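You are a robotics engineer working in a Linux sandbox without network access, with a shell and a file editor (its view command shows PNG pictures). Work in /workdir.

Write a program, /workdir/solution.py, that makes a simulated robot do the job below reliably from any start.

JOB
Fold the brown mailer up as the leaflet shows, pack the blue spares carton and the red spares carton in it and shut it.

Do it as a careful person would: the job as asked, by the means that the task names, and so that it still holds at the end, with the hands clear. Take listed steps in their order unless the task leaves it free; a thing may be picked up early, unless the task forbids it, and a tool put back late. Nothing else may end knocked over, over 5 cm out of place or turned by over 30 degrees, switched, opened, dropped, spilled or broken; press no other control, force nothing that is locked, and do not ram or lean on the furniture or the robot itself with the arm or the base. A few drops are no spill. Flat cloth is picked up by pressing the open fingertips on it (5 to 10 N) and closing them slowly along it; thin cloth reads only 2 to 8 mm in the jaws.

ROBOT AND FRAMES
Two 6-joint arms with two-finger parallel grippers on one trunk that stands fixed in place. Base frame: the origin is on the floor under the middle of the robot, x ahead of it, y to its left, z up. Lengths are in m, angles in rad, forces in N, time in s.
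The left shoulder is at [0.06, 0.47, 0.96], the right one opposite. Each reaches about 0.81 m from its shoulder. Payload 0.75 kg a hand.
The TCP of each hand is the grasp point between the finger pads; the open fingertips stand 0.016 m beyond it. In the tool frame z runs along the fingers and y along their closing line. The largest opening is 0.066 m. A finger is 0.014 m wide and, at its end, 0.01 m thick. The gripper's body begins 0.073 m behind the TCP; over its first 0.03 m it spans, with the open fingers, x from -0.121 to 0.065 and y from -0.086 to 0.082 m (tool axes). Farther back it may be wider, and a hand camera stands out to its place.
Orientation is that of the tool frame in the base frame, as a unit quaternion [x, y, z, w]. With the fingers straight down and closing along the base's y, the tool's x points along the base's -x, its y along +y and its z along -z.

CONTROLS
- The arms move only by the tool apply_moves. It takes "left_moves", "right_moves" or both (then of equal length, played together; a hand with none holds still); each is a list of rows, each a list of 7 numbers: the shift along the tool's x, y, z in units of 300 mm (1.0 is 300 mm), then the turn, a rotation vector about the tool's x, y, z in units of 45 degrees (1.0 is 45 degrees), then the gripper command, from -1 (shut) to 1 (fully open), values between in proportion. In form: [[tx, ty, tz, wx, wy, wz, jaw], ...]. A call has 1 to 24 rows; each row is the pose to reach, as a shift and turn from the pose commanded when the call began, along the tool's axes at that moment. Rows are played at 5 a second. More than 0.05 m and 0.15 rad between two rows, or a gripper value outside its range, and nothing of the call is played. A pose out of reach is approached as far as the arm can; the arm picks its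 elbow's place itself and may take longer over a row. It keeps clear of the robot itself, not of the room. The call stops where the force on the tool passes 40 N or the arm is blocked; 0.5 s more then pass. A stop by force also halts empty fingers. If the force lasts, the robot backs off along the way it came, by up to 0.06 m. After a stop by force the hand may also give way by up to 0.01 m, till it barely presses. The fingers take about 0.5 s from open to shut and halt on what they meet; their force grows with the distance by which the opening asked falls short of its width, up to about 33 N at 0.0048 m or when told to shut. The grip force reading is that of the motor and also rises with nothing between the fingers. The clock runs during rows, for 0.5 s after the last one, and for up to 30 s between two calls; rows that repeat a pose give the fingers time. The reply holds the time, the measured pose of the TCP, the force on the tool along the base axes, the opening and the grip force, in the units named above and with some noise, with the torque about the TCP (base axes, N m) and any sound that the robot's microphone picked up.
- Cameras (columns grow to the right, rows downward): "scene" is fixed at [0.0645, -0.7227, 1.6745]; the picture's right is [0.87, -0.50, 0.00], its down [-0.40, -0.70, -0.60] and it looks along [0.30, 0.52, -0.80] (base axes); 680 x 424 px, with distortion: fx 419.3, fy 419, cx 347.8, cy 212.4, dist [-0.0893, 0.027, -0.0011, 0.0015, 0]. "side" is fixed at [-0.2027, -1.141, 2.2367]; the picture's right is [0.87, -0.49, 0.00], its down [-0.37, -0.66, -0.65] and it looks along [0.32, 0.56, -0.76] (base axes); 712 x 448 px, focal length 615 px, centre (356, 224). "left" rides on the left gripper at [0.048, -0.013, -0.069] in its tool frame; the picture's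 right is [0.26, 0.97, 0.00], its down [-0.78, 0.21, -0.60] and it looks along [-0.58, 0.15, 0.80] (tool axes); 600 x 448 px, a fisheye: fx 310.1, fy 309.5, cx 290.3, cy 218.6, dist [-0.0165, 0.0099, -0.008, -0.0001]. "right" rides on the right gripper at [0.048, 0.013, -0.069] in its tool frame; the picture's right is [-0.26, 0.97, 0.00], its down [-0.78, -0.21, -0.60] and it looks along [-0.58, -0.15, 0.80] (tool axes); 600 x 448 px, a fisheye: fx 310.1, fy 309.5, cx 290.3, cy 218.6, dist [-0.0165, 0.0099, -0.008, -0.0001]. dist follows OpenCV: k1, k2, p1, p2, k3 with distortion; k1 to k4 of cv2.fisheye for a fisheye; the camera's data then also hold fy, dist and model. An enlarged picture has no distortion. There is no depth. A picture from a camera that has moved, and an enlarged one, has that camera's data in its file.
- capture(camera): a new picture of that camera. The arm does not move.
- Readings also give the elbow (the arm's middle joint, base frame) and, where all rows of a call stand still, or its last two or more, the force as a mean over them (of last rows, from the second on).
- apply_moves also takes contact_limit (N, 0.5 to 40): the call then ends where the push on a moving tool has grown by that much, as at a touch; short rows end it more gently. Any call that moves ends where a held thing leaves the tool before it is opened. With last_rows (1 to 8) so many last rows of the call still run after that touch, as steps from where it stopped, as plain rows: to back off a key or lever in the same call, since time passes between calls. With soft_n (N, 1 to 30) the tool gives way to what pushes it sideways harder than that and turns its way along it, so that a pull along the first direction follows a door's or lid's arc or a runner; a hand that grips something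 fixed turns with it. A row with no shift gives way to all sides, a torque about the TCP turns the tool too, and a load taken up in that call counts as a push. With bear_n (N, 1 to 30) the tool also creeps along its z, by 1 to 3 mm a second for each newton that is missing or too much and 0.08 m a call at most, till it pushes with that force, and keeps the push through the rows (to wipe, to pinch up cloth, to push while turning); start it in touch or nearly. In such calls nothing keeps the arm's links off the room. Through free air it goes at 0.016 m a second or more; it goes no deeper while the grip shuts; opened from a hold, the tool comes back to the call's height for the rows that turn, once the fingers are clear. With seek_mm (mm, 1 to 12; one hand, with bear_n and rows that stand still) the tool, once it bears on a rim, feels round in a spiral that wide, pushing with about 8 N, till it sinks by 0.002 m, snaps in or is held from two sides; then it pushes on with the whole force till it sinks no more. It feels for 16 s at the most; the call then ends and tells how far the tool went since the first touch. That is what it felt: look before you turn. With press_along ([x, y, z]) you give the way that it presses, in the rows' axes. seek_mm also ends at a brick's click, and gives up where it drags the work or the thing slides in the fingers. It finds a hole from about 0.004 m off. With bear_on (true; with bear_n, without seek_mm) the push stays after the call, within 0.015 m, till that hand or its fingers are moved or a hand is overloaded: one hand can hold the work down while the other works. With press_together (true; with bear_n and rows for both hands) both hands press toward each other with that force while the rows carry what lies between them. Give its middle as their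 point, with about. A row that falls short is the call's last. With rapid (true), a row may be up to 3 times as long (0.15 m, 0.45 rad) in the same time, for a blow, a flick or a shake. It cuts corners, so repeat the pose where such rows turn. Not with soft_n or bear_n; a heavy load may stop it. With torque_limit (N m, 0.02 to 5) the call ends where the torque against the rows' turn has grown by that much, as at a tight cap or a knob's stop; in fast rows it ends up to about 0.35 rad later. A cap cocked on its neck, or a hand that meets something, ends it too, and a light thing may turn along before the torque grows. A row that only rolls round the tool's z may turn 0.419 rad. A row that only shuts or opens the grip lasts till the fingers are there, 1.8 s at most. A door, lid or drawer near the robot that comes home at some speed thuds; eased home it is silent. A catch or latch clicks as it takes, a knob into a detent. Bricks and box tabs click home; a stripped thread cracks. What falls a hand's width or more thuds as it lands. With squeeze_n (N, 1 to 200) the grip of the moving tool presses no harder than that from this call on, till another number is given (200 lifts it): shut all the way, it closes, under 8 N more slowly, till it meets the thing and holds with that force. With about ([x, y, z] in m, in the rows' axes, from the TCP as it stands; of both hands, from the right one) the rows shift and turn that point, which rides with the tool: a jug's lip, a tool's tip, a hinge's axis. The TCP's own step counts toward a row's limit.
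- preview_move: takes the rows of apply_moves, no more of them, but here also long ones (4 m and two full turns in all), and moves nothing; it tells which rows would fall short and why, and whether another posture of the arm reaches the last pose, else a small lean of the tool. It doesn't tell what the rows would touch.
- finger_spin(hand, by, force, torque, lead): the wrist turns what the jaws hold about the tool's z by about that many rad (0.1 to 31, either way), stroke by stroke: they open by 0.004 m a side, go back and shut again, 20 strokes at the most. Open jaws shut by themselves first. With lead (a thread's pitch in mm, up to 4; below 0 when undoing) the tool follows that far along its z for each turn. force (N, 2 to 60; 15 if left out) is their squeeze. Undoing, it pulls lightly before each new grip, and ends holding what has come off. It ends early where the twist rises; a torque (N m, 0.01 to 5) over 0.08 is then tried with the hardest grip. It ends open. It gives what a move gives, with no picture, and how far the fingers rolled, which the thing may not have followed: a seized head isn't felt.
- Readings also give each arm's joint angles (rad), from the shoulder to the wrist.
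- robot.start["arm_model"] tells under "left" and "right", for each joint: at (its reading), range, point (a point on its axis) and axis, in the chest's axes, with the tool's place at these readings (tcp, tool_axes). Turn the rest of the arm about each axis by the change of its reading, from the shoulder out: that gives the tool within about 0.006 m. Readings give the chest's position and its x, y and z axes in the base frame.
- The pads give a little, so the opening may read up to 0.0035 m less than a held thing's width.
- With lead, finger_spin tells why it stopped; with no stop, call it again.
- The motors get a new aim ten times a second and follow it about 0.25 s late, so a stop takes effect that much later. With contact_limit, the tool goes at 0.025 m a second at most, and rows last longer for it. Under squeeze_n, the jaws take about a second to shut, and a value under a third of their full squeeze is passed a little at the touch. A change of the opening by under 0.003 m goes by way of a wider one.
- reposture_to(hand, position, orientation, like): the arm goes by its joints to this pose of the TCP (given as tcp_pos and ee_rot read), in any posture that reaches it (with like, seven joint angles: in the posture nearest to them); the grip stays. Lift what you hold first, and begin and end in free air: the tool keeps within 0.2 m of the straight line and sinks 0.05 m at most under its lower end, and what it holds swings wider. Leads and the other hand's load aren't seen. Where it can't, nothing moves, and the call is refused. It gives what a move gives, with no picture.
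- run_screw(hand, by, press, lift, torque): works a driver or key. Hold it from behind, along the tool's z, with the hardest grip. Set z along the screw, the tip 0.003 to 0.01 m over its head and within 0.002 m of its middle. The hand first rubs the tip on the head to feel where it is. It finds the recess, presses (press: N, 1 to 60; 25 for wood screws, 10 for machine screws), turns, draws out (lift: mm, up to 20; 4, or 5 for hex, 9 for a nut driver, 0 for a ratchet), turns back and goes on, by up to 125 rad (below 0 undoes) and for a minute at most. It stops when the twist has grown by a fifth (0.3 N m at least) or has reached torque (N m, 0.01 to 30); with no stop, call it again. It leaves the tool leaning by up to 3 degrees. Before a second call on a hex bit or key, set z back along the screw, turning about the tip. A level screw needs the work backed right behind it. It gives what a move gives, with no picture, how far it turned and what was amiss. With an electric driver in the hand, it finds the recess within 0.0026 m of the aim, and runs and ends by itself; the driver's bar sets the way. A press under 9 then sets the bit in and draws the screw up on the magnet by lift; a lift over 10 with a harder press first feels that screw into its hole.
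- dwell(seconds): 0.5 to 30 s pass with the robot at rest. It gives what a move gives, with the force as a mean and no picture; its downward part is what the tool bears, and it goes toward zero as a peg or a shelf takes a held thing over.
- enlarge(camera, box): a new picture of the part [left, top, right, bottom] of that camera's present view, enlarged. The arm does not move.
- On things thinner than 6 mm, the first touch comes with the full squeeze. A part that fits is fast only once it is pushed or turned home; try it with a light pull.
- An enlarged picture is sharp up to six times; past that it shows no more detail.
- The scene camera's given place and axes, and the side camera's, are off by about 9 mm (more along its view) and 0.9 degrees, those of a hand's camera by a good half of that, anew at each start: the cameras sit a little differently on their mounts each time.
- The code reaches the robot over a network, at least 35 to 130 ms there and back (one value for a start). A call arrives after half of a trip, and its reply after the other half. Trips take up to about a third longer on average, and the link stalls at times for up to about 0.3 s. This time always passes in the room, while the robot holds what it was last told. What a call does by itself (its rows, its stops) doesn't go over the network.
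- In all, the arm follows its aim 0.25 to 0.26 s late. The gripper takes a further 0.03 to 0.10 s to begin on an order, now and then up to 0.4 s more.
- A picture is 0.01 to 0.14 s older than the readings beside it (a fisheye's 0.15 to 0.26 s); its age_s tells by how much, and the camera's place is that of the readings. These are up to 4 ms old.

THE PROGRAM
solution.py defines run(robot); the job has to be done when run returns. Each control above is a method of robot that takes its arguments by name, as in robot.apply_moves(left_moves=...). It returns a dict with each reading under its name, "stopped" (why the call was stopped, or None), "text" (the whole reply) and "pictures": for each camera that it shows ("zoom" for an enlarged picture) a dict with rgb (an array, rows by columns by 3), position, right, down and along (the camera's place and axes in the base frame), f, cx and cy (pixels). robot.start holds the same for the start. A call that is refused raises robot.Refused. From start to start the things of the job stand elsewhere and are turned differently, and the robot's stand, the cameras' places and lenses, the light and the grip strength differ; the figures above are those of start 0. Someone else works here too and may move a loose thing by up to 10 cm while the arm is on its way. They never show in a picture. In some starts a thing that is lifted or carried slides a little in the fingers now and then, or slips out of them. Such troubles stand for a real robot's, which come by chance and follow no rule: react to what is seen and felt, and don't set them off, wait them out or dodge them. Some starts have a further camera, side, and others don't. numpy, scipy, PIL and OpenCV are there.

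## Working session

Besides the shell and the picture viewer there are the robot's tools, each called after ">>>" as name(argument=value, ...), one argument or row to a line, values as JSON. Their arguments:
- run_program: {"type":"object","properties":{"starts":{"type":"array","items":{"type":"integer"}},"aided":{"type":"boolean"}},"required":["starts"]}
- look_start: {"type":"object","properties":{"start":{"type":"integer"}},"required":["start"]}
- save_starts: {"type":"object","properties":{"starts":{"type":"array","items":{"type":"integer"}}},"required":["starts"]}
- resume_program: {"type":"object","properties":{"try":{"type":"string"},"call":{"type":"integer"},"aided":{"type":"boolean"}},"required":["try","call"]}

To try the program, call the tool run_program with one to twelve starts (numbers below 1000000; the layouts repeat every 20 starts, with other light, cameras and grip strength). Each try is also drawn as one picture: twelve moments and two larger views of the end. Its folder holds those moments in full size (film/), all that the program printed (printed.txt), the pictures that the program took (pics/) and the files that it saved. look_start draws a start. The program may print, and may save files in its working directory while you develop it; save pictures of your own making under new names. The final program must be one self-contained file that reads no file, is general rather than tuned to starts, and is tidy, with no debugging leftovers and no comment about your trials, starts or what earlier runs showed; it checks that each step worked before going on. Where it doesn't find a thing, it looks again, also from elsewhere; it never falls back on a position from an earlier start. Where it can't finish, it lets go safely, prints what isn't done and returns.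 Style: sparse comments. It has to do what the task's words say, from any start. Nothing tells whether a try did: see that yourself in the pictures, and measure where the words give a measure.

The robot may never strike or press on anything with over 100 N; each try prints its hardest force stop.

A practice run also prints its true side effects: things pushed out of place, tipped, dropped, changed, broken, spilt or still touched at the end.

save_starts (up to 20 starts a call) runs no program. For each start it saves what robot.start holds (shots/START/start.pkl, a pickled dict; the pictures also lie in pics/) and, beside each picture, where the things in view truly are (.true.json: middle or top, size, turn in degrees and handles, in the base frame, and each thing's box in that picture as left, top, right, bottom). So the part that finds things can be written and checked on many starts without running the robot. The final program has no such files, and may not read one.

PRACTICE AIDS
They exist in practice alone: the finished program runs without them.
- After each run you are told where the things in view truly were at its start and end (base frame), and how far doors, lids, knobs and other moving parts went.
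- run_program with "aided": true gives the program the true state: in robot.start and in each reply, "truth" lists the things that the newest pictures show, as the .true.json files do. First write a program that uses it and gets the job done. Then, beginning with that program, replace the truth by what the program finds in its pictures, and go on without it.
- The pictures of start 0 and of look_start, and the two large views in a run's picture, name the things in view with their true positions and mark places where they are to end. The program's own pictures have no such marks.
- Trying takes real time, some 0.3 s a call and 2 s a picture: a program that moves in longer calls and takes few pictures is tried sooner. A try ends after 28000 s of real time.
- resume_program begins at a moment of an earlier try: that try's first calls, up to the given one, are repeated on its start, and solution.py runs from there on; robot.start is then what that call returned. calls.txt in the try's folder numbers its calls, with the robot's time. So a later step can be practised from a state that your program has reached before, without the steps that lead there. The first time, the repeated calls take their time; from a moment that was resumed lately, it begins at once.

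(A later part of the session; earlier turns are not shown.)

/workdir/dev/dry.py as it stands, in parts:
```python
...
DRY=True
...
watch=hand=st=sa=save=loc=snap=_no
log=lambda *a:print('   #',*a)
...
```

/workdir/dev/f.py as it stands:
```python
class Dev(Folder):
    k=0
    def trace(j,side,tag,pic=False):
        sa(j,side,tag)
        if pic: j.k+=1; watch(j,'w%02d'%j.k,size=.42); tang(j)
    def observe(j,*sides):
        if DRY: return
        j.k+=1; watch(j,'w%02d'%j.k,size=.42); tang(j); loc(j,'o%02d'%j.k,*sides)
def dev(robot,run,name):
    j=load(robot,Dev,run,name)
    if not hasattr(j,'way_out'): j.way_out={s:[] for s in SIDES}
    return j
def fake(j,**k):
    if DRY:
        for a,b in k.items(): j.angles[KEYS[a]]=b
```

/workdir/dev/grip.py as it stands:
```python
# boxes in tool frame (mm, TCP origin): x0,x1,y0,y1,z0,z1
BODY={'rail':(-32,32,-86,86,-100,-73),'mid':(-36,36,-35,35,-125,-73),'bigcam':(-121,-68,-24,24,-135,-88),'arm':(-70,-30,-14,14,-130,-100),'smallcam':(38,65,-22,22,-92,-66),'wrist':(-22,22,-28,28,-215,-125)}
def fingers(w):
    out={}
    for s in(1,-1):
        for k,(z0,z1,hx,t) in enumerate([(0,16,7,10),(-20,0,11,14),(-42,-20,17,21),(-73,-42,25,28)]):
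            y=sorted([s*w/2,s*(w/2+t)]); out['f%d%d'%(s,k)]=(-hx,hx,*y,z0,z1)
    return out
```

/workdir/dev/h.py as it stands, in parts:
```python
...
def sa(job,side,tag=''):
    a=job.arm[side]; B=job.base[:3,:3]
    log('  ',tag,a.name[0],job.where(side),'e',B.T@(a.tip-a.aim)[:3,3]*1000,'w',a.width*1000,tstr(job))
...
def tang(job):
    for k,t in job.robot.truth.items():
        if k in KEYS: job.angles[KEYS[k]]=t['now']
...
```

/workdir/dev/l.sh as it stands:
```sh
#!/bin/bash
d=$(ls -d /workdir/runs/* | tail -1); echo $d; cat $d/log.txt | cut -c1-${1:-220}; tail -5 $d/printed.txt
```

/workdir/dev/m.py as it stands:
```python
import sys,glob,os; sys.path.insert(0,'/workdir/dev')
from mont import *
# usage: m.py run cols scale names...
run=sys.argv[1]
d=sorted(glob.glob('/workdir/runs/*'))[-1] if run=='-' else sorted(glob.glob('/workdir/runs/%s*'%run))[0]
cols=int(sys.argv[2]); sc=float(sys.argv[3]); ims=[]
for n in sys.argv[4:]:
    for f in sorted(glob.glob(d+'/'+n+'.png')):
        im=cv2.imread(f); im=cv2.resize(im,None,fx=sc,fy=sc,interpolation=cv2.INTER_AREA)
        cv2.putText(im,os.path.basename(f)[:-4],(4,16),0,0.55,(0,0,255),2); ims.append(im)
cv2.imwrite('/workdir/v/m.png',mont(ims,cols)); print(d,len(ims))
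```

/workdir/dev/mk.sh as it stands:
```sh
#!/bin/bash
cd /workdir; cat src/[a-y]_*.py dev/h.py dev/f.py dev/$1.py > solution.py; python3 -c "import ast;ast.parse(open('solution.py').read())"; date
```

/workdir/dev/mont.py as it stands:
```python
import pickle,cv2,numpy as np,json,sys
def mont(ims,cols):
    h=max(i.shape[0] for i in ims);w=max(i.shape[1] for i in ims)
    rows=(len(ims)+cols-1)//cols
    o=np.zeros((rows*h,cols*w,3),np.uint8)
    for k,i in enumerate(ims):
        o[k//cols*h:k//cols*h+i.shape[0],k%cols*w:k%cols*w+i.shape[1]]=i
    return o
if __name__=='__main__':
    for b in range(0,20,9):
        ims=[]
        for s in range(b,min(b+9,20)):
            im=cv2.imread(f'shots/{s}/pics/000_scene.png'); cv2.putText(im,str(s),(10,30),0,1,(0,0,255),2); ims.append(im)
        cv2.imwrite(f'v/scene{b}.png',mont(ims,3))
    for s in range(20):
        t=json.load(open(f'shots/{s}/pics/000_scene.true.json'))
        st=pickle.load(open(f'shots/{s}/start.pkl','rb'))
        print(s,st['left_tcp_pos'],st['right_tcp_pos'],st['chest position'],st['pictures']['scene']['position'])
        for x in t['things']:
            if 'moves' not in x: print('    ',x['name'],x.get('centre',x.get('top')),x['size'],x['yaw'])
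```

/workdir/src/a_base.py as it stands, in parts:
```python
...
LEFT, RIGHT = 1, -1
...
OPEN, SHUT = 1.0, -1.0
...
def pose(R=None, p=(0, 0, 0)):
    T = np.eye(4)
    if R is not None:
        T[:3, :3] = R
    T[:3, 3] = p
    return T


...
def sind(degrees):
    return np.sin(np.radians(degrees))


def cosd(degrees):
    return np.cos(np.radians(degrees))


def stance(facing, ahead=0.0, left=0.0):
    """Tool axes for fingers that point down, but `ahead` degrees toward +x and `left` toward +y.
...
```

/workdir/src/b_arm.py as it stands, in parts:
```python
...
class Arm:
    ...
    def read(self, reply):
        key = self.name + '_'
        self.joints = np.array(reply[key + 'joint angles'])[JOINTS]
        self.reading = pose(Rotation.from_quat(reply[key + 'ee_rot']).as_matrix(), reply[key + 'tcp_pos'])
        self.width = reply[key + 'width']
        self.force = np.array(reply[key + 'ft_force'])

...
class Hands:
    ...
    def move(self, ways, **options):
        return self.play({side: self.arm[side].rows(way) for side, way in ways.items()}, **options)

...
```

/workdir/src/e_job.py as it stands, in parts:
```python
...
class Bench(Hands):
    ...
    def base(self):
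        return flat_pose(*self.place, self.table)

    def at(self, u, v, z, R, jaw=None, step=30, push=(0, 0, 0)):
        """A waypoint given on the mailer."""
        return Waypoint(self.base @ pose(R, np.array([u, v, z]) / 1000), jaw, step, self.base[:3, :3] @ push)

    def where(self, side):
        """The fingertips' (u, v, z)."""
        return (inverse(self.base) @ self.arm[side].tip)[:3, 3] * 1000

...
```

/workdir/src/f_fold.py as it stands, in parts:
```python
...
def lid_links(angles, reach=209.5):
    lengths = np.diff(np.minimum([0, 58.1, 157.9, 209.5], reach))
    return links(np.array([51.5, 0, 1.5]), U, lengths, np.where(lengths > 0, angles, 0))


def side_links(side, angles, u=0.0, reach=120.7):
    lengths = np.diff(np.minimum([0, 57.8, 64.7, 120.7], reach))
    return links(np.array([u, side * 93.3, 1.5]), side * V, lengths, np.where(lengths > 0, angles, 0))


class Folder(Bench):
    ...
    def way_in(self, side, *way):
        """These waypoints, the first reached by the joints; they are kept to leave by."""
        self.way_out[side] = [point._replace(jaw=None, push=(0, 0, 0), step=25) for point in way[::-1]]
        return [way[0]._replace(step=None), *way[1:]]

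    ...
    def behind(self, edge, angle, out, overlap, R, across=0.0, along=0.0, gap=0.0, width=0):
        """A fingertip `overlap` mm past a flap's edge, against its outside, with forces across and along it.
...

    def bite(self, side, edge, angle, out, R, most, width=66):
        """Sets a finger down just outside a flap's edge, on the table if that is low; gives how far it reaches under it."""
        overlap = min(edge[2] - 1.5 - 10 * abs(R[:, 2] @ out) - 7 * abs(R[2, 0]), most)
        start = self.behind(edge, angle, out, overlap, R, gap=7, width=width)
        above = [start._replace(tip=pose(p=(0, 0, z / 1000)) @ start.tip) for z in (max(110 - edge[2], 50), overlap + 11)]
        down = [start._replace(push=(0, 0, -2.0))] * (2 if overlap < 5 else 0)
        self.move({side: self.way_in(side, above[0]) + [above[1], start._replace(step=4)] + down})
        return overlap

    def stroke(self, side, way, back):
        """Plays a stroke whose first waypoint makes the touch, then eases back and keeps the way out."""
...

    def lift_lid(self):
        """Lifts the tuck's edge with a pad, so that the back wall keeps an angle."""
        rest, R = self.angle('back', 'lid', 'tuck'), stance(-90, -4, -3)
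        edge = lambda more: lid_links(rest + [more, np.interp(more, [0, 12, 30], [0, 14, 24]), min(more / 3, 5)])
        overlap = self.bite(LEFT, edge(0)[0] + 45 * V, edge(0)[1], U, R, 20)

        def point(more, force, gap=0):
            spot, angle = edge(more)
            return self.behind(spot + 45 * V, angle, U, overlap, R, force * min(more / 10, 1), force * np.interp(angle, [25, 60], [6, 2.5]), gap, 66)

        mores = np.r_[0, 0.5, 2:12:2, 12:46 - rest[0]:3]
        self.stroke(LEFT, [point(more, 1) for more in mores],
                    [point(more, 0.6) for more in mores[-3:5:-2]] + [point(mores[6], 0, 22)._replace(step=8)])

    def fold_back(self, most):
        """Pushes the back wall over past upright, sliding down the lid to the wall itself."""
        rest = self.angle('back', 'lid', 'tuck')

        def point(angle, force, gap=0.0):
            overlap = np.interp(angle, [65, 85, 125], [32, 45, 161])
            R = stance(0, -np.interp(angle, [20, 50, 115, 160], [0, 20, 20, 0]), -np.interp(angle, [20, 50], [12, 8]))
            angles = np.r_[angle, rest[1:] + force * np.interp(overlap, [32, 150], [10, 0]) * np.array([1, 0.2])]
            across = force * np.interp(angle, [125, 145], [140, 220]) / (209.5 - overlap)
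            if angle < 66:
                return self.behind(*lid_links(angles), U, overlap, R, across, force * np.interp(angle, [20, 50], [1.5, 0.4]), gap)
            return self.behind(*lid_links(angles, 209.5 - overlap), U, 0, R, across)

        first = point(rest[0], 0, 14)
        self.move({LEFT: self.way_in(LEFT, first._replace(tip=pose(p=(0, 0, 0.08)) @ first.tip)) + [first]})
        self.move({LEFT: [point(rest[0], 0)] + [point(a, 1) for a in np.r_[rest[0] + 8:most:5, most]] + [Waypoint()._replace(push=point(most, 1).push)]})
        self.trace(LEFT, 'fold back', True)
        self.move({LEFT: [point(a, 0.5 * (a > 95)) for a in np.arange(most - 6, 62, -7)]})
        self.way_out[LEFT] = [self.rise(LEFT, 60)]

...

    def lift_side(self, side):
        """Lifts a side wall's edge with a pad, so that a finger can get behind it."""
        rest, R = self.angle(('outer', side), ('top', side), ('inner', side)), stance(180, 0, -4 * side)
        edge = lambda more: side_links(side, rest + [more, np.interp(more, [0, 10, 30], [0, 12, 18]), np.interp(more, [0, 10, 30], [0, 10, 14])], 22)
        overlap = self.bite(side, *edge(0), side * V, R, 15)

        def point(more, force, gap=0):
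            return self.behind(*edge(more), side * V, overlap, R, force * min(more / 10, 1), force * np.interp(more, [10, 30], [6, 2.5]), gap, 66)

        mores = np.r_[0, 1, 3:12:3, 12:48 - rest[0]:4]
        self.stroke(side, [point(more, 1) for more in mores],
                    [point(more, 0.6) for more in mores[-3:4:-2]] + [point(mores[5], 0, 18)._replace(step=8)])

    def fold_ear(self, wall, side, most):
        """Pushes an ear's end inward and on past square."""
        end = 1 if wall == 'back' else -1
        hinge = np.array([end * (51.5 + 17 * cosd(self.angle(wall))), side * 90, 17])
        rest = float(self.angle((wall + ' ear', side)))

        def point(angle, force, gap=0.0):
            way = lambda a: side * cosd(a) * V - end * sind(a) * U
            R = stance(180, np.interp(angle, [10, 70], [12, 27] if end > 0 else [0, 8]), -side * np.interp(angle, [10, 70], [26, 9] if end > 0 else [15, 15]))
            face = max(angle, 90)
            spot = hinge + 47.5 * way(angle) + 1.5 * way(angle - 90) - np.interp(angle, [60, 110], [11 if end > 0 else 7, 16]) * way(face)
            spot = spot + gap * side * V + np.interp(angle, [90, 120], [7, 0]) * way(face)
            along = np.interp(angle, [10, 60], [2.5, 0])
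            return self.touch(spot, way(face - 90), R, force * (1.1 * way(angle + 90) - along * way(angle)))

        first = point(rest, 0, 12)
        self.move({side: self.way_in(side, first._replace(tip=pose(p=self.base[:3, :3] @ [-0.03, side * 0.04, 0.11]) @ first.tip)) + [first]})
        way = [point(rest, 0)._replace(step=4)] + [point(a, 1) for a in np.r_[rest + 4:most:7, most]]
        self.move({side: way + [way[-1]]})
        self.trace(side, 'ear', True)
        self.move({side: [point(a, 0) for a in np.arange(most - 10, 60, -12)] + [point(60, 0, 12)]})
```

>>> resume_program(
  try="036_start19",
  call=49,
  aided=true,
)

```text
start 19: the program ran to its end; ended at 107 s after 25 calls; force stops 0; side effects: mailer is still touched; picture: runs/044_start19/film.png
truly, at the start (base frame, m): brown mailer middle [0.351, 0.015, 0.741], turned -65.0 degrees; blue spares carton middle [0.625, -0.107, 0.748], turned 157.0 degrees; brown mailer inside top [0.354, 0.017, 0.743], turned -65.0 degrees; red spares carton middle [0.524, -0.144, 0.748], turned -38.0 degrees; brown mailer right inner wall middle [0.429, -0.154, 0.741], turned to -0.0 degrees (shut 90.0, open 0.0); brown mailer right wall top middle [0.416, -0.126, 0.741], turned to -0.0 degrees (shut 90.0, open 0.0); brown mailer right outer wall middle [0.402, -0.096, 0.741], turned to -0.0 degrees (shut 90.0, open 0.0); brown mailer right front ear middle [0.326, -0.12, 0.741], turned to -0.0 degrees (shut 90.0, open 0.0); fifth rib middle [0.459, -0.373, 0.762], turned 0.0 degrees; third rib middle [0.491, -0.369, 0.762], turned 0.0 degrees; brown mailer left outer wall middle [0.3, 0.126, 0.741], turned to -0.0 degrees (shut 90.0, open 0.0); brown mailer right back ear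 middle [0.47, -0.054, 0.741], turned to 0.0 degrees (shut 90.0, open 0.0); brown mailer left wall top middle [0.286, 0.156, 0.741], turned to -0.0 degrees (shut 90.0, open 0.0); brown mailer left back ear middle [0.376, 0.15, 0.741], turned to 0.0 degrees (shut 90.0, open 0.0); brown mailer left inner wall middle [0.273, 0.184, 0.741], turned to -0.0 degrees (shut 90.0, open 0.0); seventh rib middle [0.523, -0.377, 0.762], turned 0.0 degrees
truly, at the end (base frame, m): brown mailer middle [0.353, 0.125, 0.741], turned -69.0 degrees; blue spares carton middle [0.625, -0.107, 0.748], turned 157.0 degrees; brown mailer inside top [0.357, 0.126, 0.743], turned -69.0 degrees; red spares carton middle [0.524, -0.144, 0.748], turned -38.0 degrees; brown mailer front wall middle [0.278, 0.097, 0.742], turned to 0.1 degrees (shut 90.0, open 0.0); brown mailer tuck flap middle [0.572, 0.208, 0.742], turned to 0.9 degrees (shut 90.0, open 0.0); brown mailer back wall middle [0.428, 0.154, 0.742], turned to 0.0 degrees (shut 90.0, open 0.0); brown mailer right outer wall middle [0.396, 0.01, 0.742], turned to 0.2 degrees (shut 90.0, open 0.0); brown mailer left lid wing middle [0.466, 0.278, 0.742], turned to 0.2 degrees (shut 90.0, open 0.0); brown mailer lid middle [0.502, 0.182, 0.742], turned to -0.0 degrees (shut 90.0, open 0.0); brown mailer right front ear middle [0.319, -0.008, 0.742], turned to 0.0 degrees (shut 90.0, open 0.0); brown mailer left outer wall middle [0.31, 0.24, 0.741], turned to 0.0 degrees (shut 90.0, open 0.0); brown mailer right back ear middle [0.467, 0.048, 0.742], turned to 0.0 degrees (shut 90.0, open 0.0); brown mailer left front ear middle [0.239, 0.202, 0.742], turned to 0.0 degrees (shut 90.0, open 0.0); brown mailer right wall top middle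 [0.408, -0.02, 0.742], turned to -0.1 degrees (shut 90.0, open 0.0); brown mailer left back ear middle [0.387, 0.258, 0.742], turned to 0.1 degrees (shut 90.0, open 0.0)
truly, parts that move: brown mailer right inner wall turns from 90 (shut) to 0 (open) degrees: -0 at the start, -0 to 0.1 on the way, 0.1 at the end; brown mailer right wall top turns from 90 (shut) to 0 (open) degrees: -0 at the start, -0.1 to -0 on the way, -0.1 at the end; brown mailer right outer wall turns from 90 (shut) to 0 (open) degrees: -0 at the start, -0 to 0.2 on the way, 0.2 at the end; brown mailer right front ear turns from 90 (shut) to 0 (open) degrees: -0 at the start, -0 to -0 on the way, 0 at the end; brown mailer left outer wall turns from 90 (shut) to 0 (open) degrees: -0 at the start, -0 to -0 on the way, 0 at the end; brown mailer right back ear turns from 90 (shut) to 0 (open) degrees: 0 at the start, 0 to 0 on the way, 0 at the end; brown mailer left wall top turns from 90 (shut) to 0 (open) degrees: -0 at the start, -0 to -0 on the way, -0 at the end; brown mailer left back ear turns from 90 (shut) to 0 (open) degrees: 0 at the start, 0 to 0.1 on the way, 0.1 at the end
```

```bash
cd /workdir; dev/l.sh | grep -v '^## w'; python3 dev/m.py - 6 0.33 'w*'
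```

```text
/workdir/runs/044_start19
   touch l [230.0, 51.0, 4.0] e [1.0, 0.6, 1.1] w 65.7   | box err -4 4 1.0 tilt 0
      F [15.0, -6.6, -2.1]
   4 l [217.8, 44.9, 26.1] e [-9.3, -5.8, -2.1] w 65.6   | box err -4 4 1.0 tilt 0
      F [9.6, -7.1, -3.2]
   6 l [209.3, 40.5, 36.1] e [-15.3, -9.9, -4.2] w 65.6   | box err -4 4 1.0 tilt 0
      F [9.4, -7.7, -5.3]
   8 l [201.0, 37.5, 49.9] e [-19.4, -10.7, -4.3] w 65.6   | box err -4 4 1.0 tilt 0
      F [8.9, -6.9, -5.0]
   10 l [197.3, 36.8, 64.3] e [-18.3, -10.4, -3.8] w 65.6   | box err -4 4 1.0 tilt 0
      F [8.3, -5.7, -4.7]
   12 l [192.8, 38.3, 77.2] e [-17.3, -8.9, -3.9] w 65.6   | box err -4 4 1.0 tilt 0
      F [8.7, -6.2, -4.7]
   15 l [187.9, 39.8, 90.0] e [-15.9, -7.4, -3.9] w 65.6   | box err -4 4 1.0 tilt 0
      F [9.6, -5.8, -4.0]
   19 l [180.3, 40.0, 106.1] e [-14.4, -7.2, -3.4] w 65.6   | box err -4 4 1.0 tilt 0
      F [8.4, -6.2, -3.6]
   23 l [172.1, 41.1, 120.0] e [-12.2, -6.1, -4.2] w 65.6   | box err -4 4 1.0 tilt 0
      F [8.5, -6.0, -4.0]
   27 l [161.1, 42.8, 133.7] e [-11.6, -4.4, -4.1] w 65.6   | box err -4 4 1.0 tilt 0
      F [8.8, -6.3, -1.5]
   33 l [145.5, 45.0, 151.3] e [-9.8, -2.2, -3.4] w 65.6   | box err -4 4 1.0 tilt 0
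      F [8.3, -6.0, -2.4]
   rest l [238.6, 49.2, 60.9] e [0.7, 2.0, -0.6] w 65.6   | box err -4 4 1.0 tilt 0
      F [-8.2, 5.6, 2.3]
/workdir/runs/044_start19 12
```

View /workdir/v/m.png

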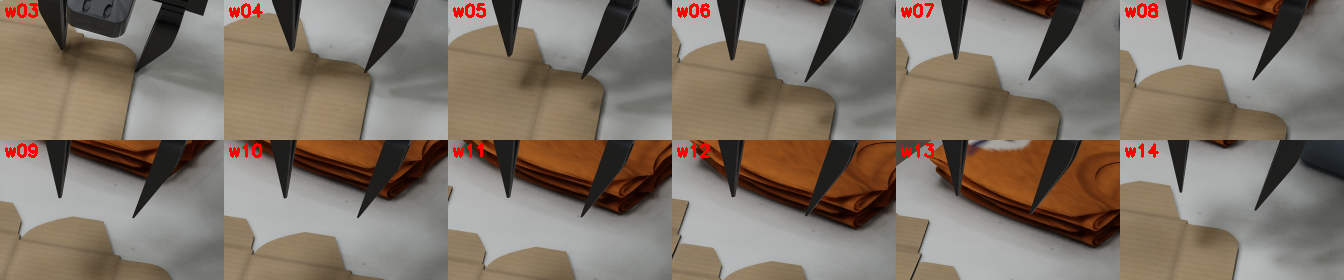

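```bash
cd /workdir
cat > dev/x3.py <<'E'
def run(robot):
    j=dev(robot,'036','hold0')
    def F(j,tag,z=0):
        if DRY: return 0
        j.k+=1; w=j.where(LEFT); watch(j,'w%02d'%j.k,(w[0]-30,45,w[2]-10),.26); tang(j); sa(j,LEFT,tag); log('      F',j.base[:3,:3].T@j.arm[LEFT].force)
    for al in (4,):
        R=stance(-90,1,0)
        edge = lambda more: lid_links(np.array([more, np.interp(more, [0, 12, 30], [0, 14, 20]), min(more / 3, 5)]))
        def point(more,force,gap=0):
            spot,angle=edge(more)
            way=lambda a: cosd(a)*U+sind(a)*Z
            P=spot+40*V+1.5*way(angle-90)+(gap+9)*U
            return j.at(*P,R,SHUT,30,force*(1.2*min(more/10,1)*way(angle+90)-np.interp(angle,[25,60],[al,2.5])*way(angle)))
        s=point(0,0,7); up=lambda z:s._replace(tip=pose(p=(0,0,z))@s.tip)
        j.move({LEFT:j.way_in(LEFT,up(.11))+[up(.011),s._replace(step=4),s._replace(push=-2*Z),s._replace(push=-2*Z)]})
        p=point(0,1); d=j.arm[LEFT].push; t=p._replace(push=p.push+d)
        j.move({LEFT:[p._replace(step=3,push=d),t,t]}); F(j,'touch')
        j.move({LEFT:[p,point(.5,1),point(2,1),point(4,1)]}); F(j,'4')
        for m in (8,10,12,14,16,19,23,27,33):
            j.move({LEFT:[point(m-1,1),point(m,1)]}); F(j,str(m))
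        j.move({LEFT:[point(m,.5) for m in (28,23,18,13,10)]+[point(9,0,20)]}); F(j,'rest')
E
dev/mk.sh x3; python3 dev/dry.py | cut -c1-170 | tail -1
```

```text
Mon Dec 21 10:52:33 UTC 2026
 7 hh87 | l ->[280,40,62] q3>39 q4 0..0 q5>78 q6 -52..-47 body(141,smallcam,tuck) fing(60,f-10,tuck) z143 x0.99
```

>>> resume_program(
  try="036_start19",
  call=49,
  aided=true,
)

```text
start 19: the program ran to its end; ended at 107 s after 25 calls; force stops 0; side effects: mailer is still touched; picture: runs/045_start19/film.png
truly, at the start (base frame, m): brown mailer middle [0.351, 0.015, 0.741], turned -65.0 degrees; blue spares carton middle [0.625, -0.107, 0.748], turned 157.0 degrees; brown mailer inside top [0.354, 0.017, 0.743], turned -65.0 degrees; red spares carton middle [0.524, -0.144, 0.748], turned -38.0 degrees; brown mailer right inner wall middle [0.429, -0.154, 0.741], turned to -0.0 degrees (shut 90.0, open 0.0); brown mailer right wall top middle [0.416, -0.126, 0.741], turned to -0.0 degrees (shut 90.0, open 0.0); brown mailer right outer wall middle [0.402, -0.096, 0.741], turned to -0.0 degrees (shut 90.0, open 0.0); brown mailer right front ear middle [0.326, -0.12, 0.741], turned to -0.0 degrees (shut 90.0, open 0.0); fifth rib middle [0.459, -0.373, 0.762], turned 0.0 degrees; third rib middle [0.491, -0.369, 0.762], turned 0.0 degrees; brown mailer left outer wall middle [0.3, 0.126, 0.741], turned to -0.0 degrees (shut 90.0, open 0.0); brown mailer right back ear middle [0.47, -0.054, 0.741], turned to 0.0 degrees (shut 90.0, open 0.0); brown mailer left wall top middle [0.286, 0.156, 0.741], turned to -0.0 degrees (shut 90.0, open 0.0); brown mailer left back ear middle [0.376, 0.15, 0.741], turned to 0.0 degrees (shut 90.0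, open 0.0); brown mailer left inner wall middle [0.273, 0.184, 0.741], turned to -0.0 degrees (shut 90.0, open 0.0); seventh rib middle [0.523, -0.377, 0.762], turned 0.0 degrees
truly, at the end (base frame, m): brown mailer middle [0.353, 0.125, 0.741], turned -69.0 degrees; blue spares carton middle [0.625, -0.107, 0.748], turned 157.0 degrees; brown mailer inside top [0.357, 0.126, 0.743], turned -69.0 degrees; red spares carton middle [0.524, -0.144, 0.748], turned -38.0 degrees; brown mailer front wall middle [0.278, 0.096, 0.742], turned to 0.1 degrees (shut 90.0, open 0.0); brown mailer tuck flap middle [0.566, 0.206, 0.788], turned to 1.4 degrees (shut 90.0, open 0.0); brown mailer back wall middle [0.428, 0.153, 0.746], turned to 8.7 degrees (shut 90.0, open 0.0); brown mailer right outer wall middle [0.396, 0.01, 0.742], turned to 0.2 degrees (shut 90.0, open 0.0); brown mailer right front ear middle [0.319, -0.008, 0.742], turned to 0.0 degrees (shut 90.0, open 0.0); brown mailer left outer wall middle [0.309, 0.239, 0.741], turned to 0.0 degrees (shut 90.0, open 0.0); brown mailer right back ear middle [0.466, 0.048, 0.746], turned to 0.0 degrees (shut 90.0, open 0.0); brown mailer lid middle [0.499, 0.18, 0.765], turned to 8.5 degrees (shut 90.0, open 0.0); brown mailer left front ear middle [0.239, 0.202, 0.742], turned to 0.0 degrees (shut 90.0, open 0.0); brown mailer left lid wing middle [0.463, 0.277, 0.765], turned to 0.1 degrees (shut 90.0, open 0.0); brown mailer right wall top middle [0.408, -0.02, 0.742], turned to -0.1 degrees (shut 90.0, open 0.0); brown mailer left back ear middle [0.387, 0.258, 0.746], turned to 0.1 degrees (shut 90.0, open 0.0)
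truly, parts that move: brown mailer right inner wall turns from 90 (shut) to 0 (open) degrees: -0 at the start, -0 to 0.1 on the way, 0.1 at the end; brown mailer right wall top turns from 90 (shut) to 0 (open) degrees: -0 at the start, -0.1 to -0 on the way, -0.1 at the end; brown mailer right outer wall turns from 90 (shut) to 0 (open) degrees: -0 at the start, -0 to 0.2 on the way, 0.2 at the end; brown mailer right front ear turns from 90 (shut) to 0 (open) degrees: -0 at the start, -0 to -0 on the way, 0 at the end; brown mailer left outer wall turns from 90 (shut) to 0 (open) degrees: -0 at the start, -0 to -0 on the way, 0 at the end; brown mailer right back ear turns from 90 (shut) to 0 (open) degrees: 0 at the start, 0 to 0 on the way, 0 at the end; brown mailer left wall top turns from 90 (shut) to 0 (open) degrees: -0 at the start, -0 to -0 on the way, -0 at the end; brown mailer left back ear turns from 90 (shut) to 0 (open) degrees: 0 at the start, 0 to 0.1 on the way, 0.1 at the end
```

```bash
cd /workdir; dev/l.sh | grep -v '^## w'; python3 dev/m.py - 6 0.33 'w*'
```

```text
/workdir/runs/045_start19
   touch l [271.1, 41.1, 1.4] e [1.1, 1.1, 1.4] w 0.0   | box err -4 4 1.0 tilt 0
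      F [2.9, 2.7, -1.8]
   4 l [269.0, 41.4, 26.4] e [0.8, 1.4, -1.7] w 0.0 B=4 Lid=4  | box err -4 4 1.0 tilt 0
      F [17.1, -9.4, -4.4]
   8 l [263.0, 41.1, 53.6] e [0.7, 1.1, -2.0] w 0.0 B=8 Lid=8 T=2  | box err -4 4 1.0 tilt 0
      F [14.1, -8.3, -3.3]
   10 l [258.3, 41.4, 67.9] e [0.4, 1.4, -0.9] w 0.0 B=10 Lid=10 T=3  | box err -4 4 1.0 tilt 0
      F [16.9, -9.6, -2.3]
   12 l [252.7, 41.3, 81.5] e [0.2, 1.3, -0.3] w 0.0 B=13 Lid=13 T=4  | box err -4 4 1.0 tilt 0
      F [17.1, -10.3, -3.0]
   14 l [248.4, 41.3, 90.1] e [-0.0, 1.3, -0.4] w 0.0 B=14 Lid=14 T=5  | box err -4 4 1.0 tilt 0
      F [16.7, -10.0, -1.9]
   16 l [244.4, 41.3, 98.3] e [0.4, 1.3, -0.5] w 0.0 B=16 Lid=15 T=5  | box err -4 4 1.0 tilt 0
      F [16.5, -9.7, -1.9]
   19 l [237.2, 41.0, 109.9] e [0.0, 1.0, -0.5] w 0.0 B=18 Lid=18 T=5  | box err -4 4 1.0 tilt 0
      F [15.4, -9.2, -1.4]
   23 l [226.4, 41.2, 124.9] e [-0.4, 1.2, -0.2] w 0.0 B=22 Lid=19 T=5  | box err -4 4 1.0 tilt 0
      F [14.6, -10.3, -0.6]
   27 l [214.7, 41.1, 138.1] e [-0.6, 1.1, -0.8] w 0.0 B=24 Lid=22 T=5  | box err -4 4 1.0 tilt 0
      F [14.1, -8.6, -1.2]
   33 l [196.4, 41.1, 154.6] e [-1.5, 1.1, -1.2] w 0.0 B=29 Lid=26 T=5  | box err -4 4 1.0 tilt 0
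      F [12.9, -9.7, 0.1]
   rest l [281.1, 42.7, 61.9] e [0.9, 2.7, -0.4] w 0.0 B=9 Lid=8  | box err -4 4 1.0 tilt 0
      F [-13.1, 11.8, 1.4]
/workdir/runs/045_start19 12
```

View /workdir/v/m.png

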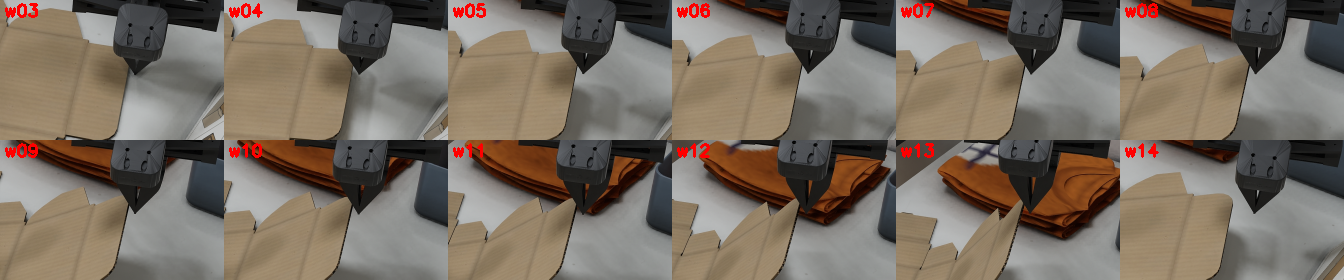

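```bash
cd /workdir
python3 - <<'E'
s=open('src/f_fold.py').read()
a=s.index('    def lift_lid('); b=s.index('    def fold_back(')
s=s[:a]+'''    def lift_lid(self):
        """Lifts the tuck's edge, so that the back wall keeps an angle."""
        rest = self.angle('back', 'lid', 'tuck')
        edge = lambda more: lid_links(rest + [more, np.interp(more, [0, 12, 30], [0, 13, 20]), min(more / 3, 5)])
        lean = lambda angle: stance(-90, np.interp(angle, [40, 85], [1.5, -15]), np.interp(angle, [40, 85], [0, -12]))
        overlap = self.bite(LEFT, edge(0)[0] + 40 * V, edge(0)[1], U, lean(edge(0)[1]), 15)

        def point(more, force, gap=0):
            spot, angle = edge(more)
            along = np.interp(angle, [25, 75], [4 if overlap < 5 else 2.5, 1])
            return self.behind(spot + 40 * V, angle, U, overlap, lean(angle), 1.2 * force * min(more / 10, 1), force * along, gap)

        mores = np.r_[0, 0.5, 2:12:2, 12:58 - rest[0]:3]
        low = max(0.6 * (rest[0] + mores[-1]) - 12 - rest[0], 4)
        self.stroke(LEFT, [point(more, 1) for more in mores],
                    [point(more, 0.4) for more in np.arange(mores[-2], low, -6)] + [point(low, 0, 22)._replace(step=8)])

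'''+s[b:]
a=s.index('    def lift_side('); b=s.index('    def fold_ear(')
s=s[:a]+'''    def lift_side(self, side):
        """Lifts a side wall's edge, so that a finger can get behind it."""
        rest, R = self.angle(('outer', side), ('top', side), ('inner', side)), stance(180, 0, 1.5 * side)
        edge = lambda more: side_links(side, rest + [more, np.interp(more, [0, 12, 30], [0, 10, 16]), np.interp(more, [0, 12, 30], [0, 9, 13])], 22)
        overlap = self.bite(side, *edge(0), side * V, R, 15)

        def point(more, force, gap=0):
            spot, angle = edge(more)
            along = np.interp(angle, [25, 75], [4 if overlap < 5 else 2.5, 1])
            return self.behind(spot, angle, side * V, overlap, R, force * min(more / 10, 1), force * along, gap)

        mores = np.r_[0, 1, 3:12:3, 12:48 - rest[0]:4]
        self.stroke(side, [point(more, 1) for more in mores],
                    [point(more, 0.4) for more in mores[-3:4:-2]] + [point(mores[5], 0, 18)._replace(step=8)])

'''+s[b:]
open('src/f_fold.py','w').write(s)
E
dev/mk.sh x2; python3 dev/dry.py | cut -c1-170 | head -7
```

```text
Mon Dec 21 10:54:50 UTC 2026
19 hh67 | l ->[235,40,-1] q3>55 q4 -1..0 q5>65 q6 -48..-42 body(78,smallcam,tuck) fing(-5,f-10,lid) z80 x0.47
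15 hh98 | l ->[270,40,0] q3>47 q4 -1..-1 q5>66 q6 -51..-48 body(78,smallcam,tuck) fing(-4,f-10,tuck) z80 x0.47
24 hh69 | l ->[123,39,197] q3>47 q4 -1..17 q5>72 q6 -51..-49 body(79,smallcam,tuck) fing(-3,f-10,tuck) z81 x0.50
10 hh77 | l ->[252,40,122] q3>47 q4 0..16 q5>81 q6 -51..-49 body(200,smallcam,tuck) fing(118,f-10,tuck) z202 x0.99
16 hh69 | l ->[8,190,175] q3>38 q4 0..0 q5>65 q6 -51..-39 body(200,smallcam,tuck) fing(118,f-10,tuck) z202 x0.99
20 hh43 | r ->[-20,-200,175] q3>54 q4 0..0 q5>41 q6 -59..2 body(51,smallcam,front) fing(1,f-10,base) z54 x0.24
41 hh102 | l ->[30,-5,8] q3>104 q4 0..35 q5>33 q6 -33..122 body(40,rail,lid) fing(1,f-10,base) z56 x0.30
```

```bash
cd /workdir; sed -i 's/def bite(self, side, edge, angle, out, R, most, width=66)/def bite(self, side, edge, angle, out, R, most, width=0)/' src/f_fold.py; dev/mk.sh x2; python3 dev/dry.py | cut -c1-170 | head -3
```

```text
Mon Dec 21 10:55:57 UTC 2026
21 hh87 | l ->[277,40,0] q3>37 q4 -1..0 q5>67 q6 -52..-42 body(79,smallcam,tuck) fing(4,f-10,tuck) z81 x0.51
 6 hh127 | l ->[270,40,0] q3>45 q4 -1..-1 q5>72 q6 -51..-51 body(79,smallcam,tuck) fing(-3,f-10,tuck) z81 x0.50
24 hh69 | l ->[123,39,197] q3>47 q4 -1..17 q5>72 q6 -51..-49 body(79,smallcam,tuck) fing(-3,f-10,tuck) z81 x0.50
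```

>>> resume_program(
  try="036_start19",
  call=49,
  aided=true,
)

```text
start 19: the program ran to its end; ended at 254 s after 59 calls; force stops 1, the hardest at 40 N; side effects: mailer is still touched; picture: runs/046_start19/film.png
truly, at the start (base frame, m): brown mailer middle [0.351, 0.015, 0.741], turned -65.0 degrees; blue spares carton middle [0.625, -0.107, 0.748], turned 157.0 degrees; brown mailer inside top [0.354, 0.017, 0.743], turned -65.0 degrees; red spares carton middle [0.524, -0.144, 0.748], turned -38.0 degrees; brown mailer right inner wall middle [0.429, -0.154, 0.741], turned to -0.0 degrees (shut 90.0, open 0.0); brown mailer right wall top middle [0.416, -0.126, 0.741], turned to -0.0 degrees (shut 90.0, open 0.0); brown mailer right outer wall middle [0.402, -0.096, 0.741], turned to -0.0 degrees (shut 90.0, open 0.0); brown mailer right front ear middle [0.326, -0.12, 0.741], turned to -0.0 degrees (shut 90.0, open 0.0); fifth rib middle [0.459, -0.373, 0.762], turned 0.0 degrees; third rib middle [0.491, -0.369, 0.762], turned 0.0 degrees; brown mailer left outer wall middle [0.3, 0.126, 0.741], turned to -0.0 degrees (shut 90.0, open 0.0); brown mailer right back ear middle [0.47, -0.054, 0.741], turned to 0.0 degrees (shut 90.0, open 0.0); brown mailer left wall top middle [0.286, 0.156, 0.741], turned to -0.0 degrees (shut 90.0, open 0.0); brown mailer left back ear middle [0.376, 0.15, 0.741], turned to 0.0 degrees (shut 90.0, open 0.0); brown mailer left inner wall middle [0.273, 0.184, 0.741], turned to -0.0 degrees (shut 90.0, open 0.0); seventh rib middle [0.523, -0.377, 0.762], turned 0.0 degrees
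truly, at the end (base frame, m): brown mailer middle [0.375, 0.126, 0.741], turned -57.0 degrees; blue spares carton middle [0.625, -0.107, 0.748], turned 157.0 degrees; brown mailer inside top [0.379, 0.128, 0.743], turned -57.0 degrees; red spares carton middle [0.524, -0.144, 0.748], turned -38.0 degrees; brown mailer back wall middle [0.441, 0.168, 0.753], turned to 23.2 degrees (shut 90.0, open 0.0); brown mailer front wall middle [0.308, 0.083, 0.747], turned to 11.3 degrees (shut 90.0, open 0.0); brown mailer left outer wall middle [0.309, 0.229, 0.742], turned to 0.1 degrees (shut 90.0, open 0.0); brown mailer left back ear middle [0.38, 0.262, 0.752], turned to 0.1 degrees (shut 90.0, open 0.0); brown mailer right outer wall middle [0.441, 0.022, 0.742], turned to 0.0 degrees (shut 90.0, open 0.0); brown mailer right back ear middle [0.501, 0.072, 0.752], turned to 0.0 degrees (shut 90.0, open 0.0); brown mailer lid middle [0.502, 0.207, 0.784], turned to -0.1 degrees (shut 90.0, open 0.0); brown mailer left front ear middle [0.249, 0.178, 0.747], turned to 0.0 degrees (shut 90.0, open 0.0); brown mailer right front ear middle [0.37, -0.011, 0.747], turned to 0.1 degrees (shut 90.0, open 0.0); brown mailer left wall top middle [0.292, 0.256, 0.742], turned to -0.1 degrees (shut 90.0, open 0.0); brown mailer right wall top middle [0.459, -0.005, 0.742], turned to -0.1 degrees (shut 90.0, open 0.0); brown mailer left lid wing middle [0.447, 0.294, 0.784], turned to 0.0 degrees (shut 90.0, open 0.0)
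truly, parts that move: brown mailer right inner wall turns from 90 (shut) to 0 (open) degrees: -0 at the start, -0 to 0.1 on the way, 0.1 at the end; brown mailer right wall top turns from 90 (shut) to 0 (open) degrees: -0 at the start, -0.2 to -0 on the way, -0.1 at the end; brown mailer right outer wall turns from 90 (shut) to 0 (open) degrees: -0 at the start, -0 to 0.4 on the way, 0 at the end; brown mailer right front ear turns from 90 (shut) to 0 (open) degrees: -0 at the start, -0 to 0.1 on the way, 0.1 at the end; brown mailer left outer wall turns from 90 (shut) to 0 (open) degrees: -0 at the start, -0 to 0.3 on the way, 0.1 at the end; brown mailer right back ear turns from 90 (shut) to 0 (open) degrees: 0 at the start, 0 to 0 on the way, 0 at the end; brown mailer left wall top turns from 90 (shut) to 0 (open) degrees: -0 at the start, -0.1 to -0 on the way, -0.1 at the end; brown mailer left back ear turns from 90 (shut) to 0 (open) degrees: 0 at the start, 0 to 0.1 on the way, 0.1 at the end
```

```bash
cd /workdir; dev/l.sh | grep -v '^## w'; python3 dev/m.py - 5 0.4 'w*'
```

```text
/workdir/runs/046_start19
   touch l [271.0, 42.0, 1.6] e [1.1, 2.0, 1.1] w 0.0   | box err -4 4 1.0 tilt 0
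   stroke l [122.7, 38.8, 195.7] e [-0.3, 0.1, -1.0] w 0.0 B=62 Lid=13 T=5  | box err -4 4 1.0 tilt 0
## o04 57 moved [0.2, 1.8, 0.3] [(216, 227)] B=25  | box err -4 2 0.7 tilt 0
CHECKPOINT lift call 58 t 111.2
## o05 62 moved [-0.0, 0.4, 0.0] [(182, 201)] B=25  | box err -4 1 0.7 tilt 0
CHECKPOINT held call 62 t 120.7
   touch r [-75.3, -54.1, 3.4] e [0.8, -2.0, 0.0] w 65.8 B=25  | box err -3 1 0.7 tilt 0
   stroke r [-37.5, -74.3, 49.1] e [20.1, -22.2, -5.0] w 44.6 B=25  | box err -3 1 0.7 tilt 0
## o07 74 moved [1.0, -0.6, 0.3] [(187, 202)] B=25  | box err -4 2 0.4 tilt 0
   touch r [-75.4, -54.7, 3.3] e [0.8, -2.5, -0.1] w 66.1 B=25  | box err -3 2 0.4 tilt 0
   TEXT 78 stopped in row 11 (left hand): the force on the tool passed its limit at 40 N (the readings are from after the stop); the commanded pose is now the measured one
   stroke r [-65.3, -59.9, 32.5] e [0.0, 0.0, 0.0] w 53.4 B=24 F=12  | box err 1 1 2.4 tilt 0
## o09 84 moved [4.3, -1.6, 2.3] [(201, 215)] B=24 F=12  | box err -4 3 0.1 tilt 0
   touch r [-63.9, -66.1, 16.8] e [10.5, -3.4, 12.5] w 64.5 B=24 F=11  | box err 4 4 4.1 tilt 0
   stroke r [7.7, -64.2, 39.8] e [8.2, -7.0, 6.9] w 26.1 B=23 F=12  | box err 5 4 5.1 tilt 0
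## o11 96 moved [9.2, 1.3, 4.8] [(198, 218)] B=23 F=12  | box err -4 2 0.2 tilt 0
   touch r [-65.5, -66.6, 17.1] e [9.1, -4.9, 12.8] w 66.0 B=23 F=11  | box err 2 2 4.2 tilt 0
   stroke r [6.8, -63.2, 39.8] e [6.9, -6.8, 6.7] w 26.0 B=23 F=11  | box err 3 3 5.2 tilt 0
## o13 108 moved [6.7, 0.8, 4.3] [(177, 207)] B=23 F=11  | box err -4 3 0.9 tilt 0
/workdir/runs/046_start19 11
```

View /workdir/v/m.png

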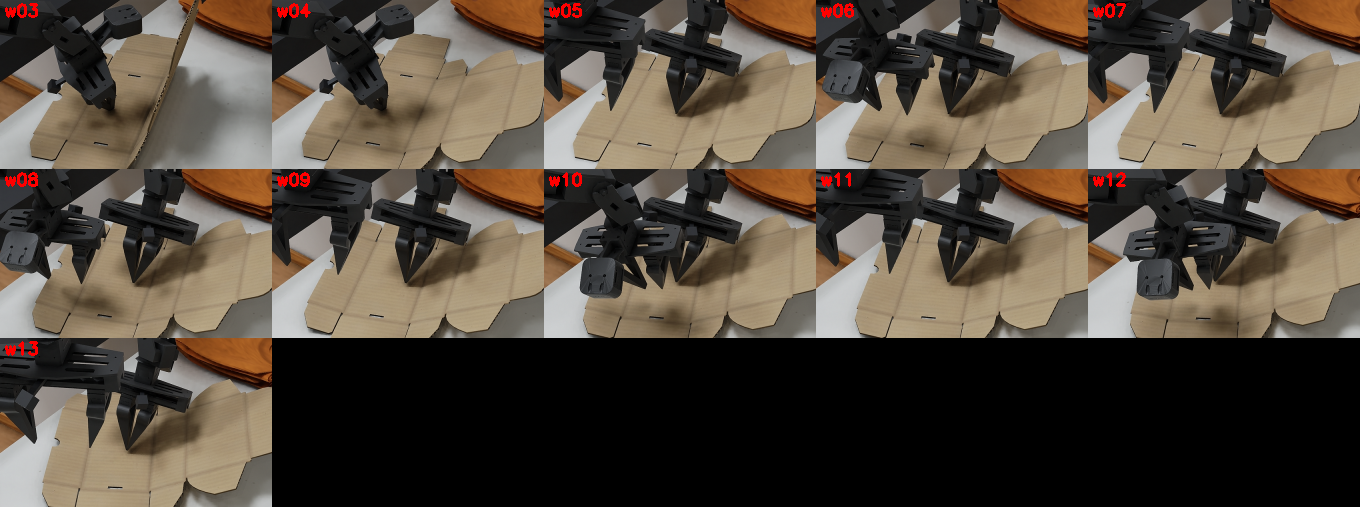

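```bash
cd /workdir; sed -n '/def fold_front/,/def lift_side/p' runs/028*/solution.py | head -30; grep -n "press(LEFT" runs/028*/solution.py; sed -n 78,79p runs/046*/calls.txt | cut -c1-200
```

```text
    def fold_front(self, most, wait=0):
        """Lifts the front wall's edge or, once the fingertips get under it, pushes the wall over past upright."""
        rest = float(self.angle('front'))
        edge = lambda angle: links(np.array([-51.5, -48 if rest < 9 else -66, 1.5]), -U, [57.5], [angle])
        overlap = self.bite(RIGHT, *edge(rest), -U, stance(0, -4, 6), 12)
        way = []
        for angle in np.r_[rest, rest + 3:(65 if overlap < 6 else most):5, 65 if overlap < 6 else most]:
            R = stance(0, np.interp(angle, [30, 140], [-4, 22]), np.interp(angle, [30, 100], [6, 14]))
            across = min((angle - rest) / 15, 1) * np.interp(angle, [125, 145], [140, 220]) / (57.5 - overlap * (angle > 70))
            way.append(self.behind(*edge(angle), -U, overlap, R, across, 6.0 if overlap < 6 else np.interp(angle, [30, 70], [4, 0])))
        way[0] = way[0]._replace(step=3)
        self.move({RIGHT: way + [way[-1]]})
        if wait: self.take(self.robot.dwell(seconds=wait))
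        self.trace(RIGHT, 'fold front', True)
        back = [point._replace(push=np.array(point.push) * 0.3) for point in way[-3:len(way) // 3:-2]]
        self.move({RIGHT: back + [Waypoint(pose(p=self.base[:3, 0] * -0.012) @ back[-1].tip, step=8)]})
        self.way_out[RIGHT] = [self.rise(RIGHT, 90)]

    def fold_ear(self, wall, side, most):
        """Pushes an ear's end inward and on past square."""
        end = 1 if wall == 'back' else -1
        R = stance(180, 29, -9 * side) if end > 0 else stance(180, 8, -15 * side)
        hinge = np.array([end * (51.5 + 17 * cosd(self.angle(wall))), side * 90, 17])
        rest = float(self.angle((wall + ' ear', side)))

        def point(angle, force, gap=0.0):
            way = lambda a: side * cosd(a) * V - end * sind(a) * U
            face = max(angle, 90)
            spot = hinge + 47.5 * way(angle) + 1.5 * way(angle - 90) - np.interp(angle, [60, 110], [11 if end > 0 else 7, 16]) * way(face)
            spot = spot + gap * side * V + np.interp(angle, [90, 120], [7, 0]) * way(face)
955:    j.move({LEFT:j.press(LEFT,33,-5,stance(90,-8,-22),20)}); j.observe(RIGHT); save(j,'held'); sweep(j,LEFT,'F',0,142)
78 169.0 s apply_moves
79 169.1 s enlarge
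```

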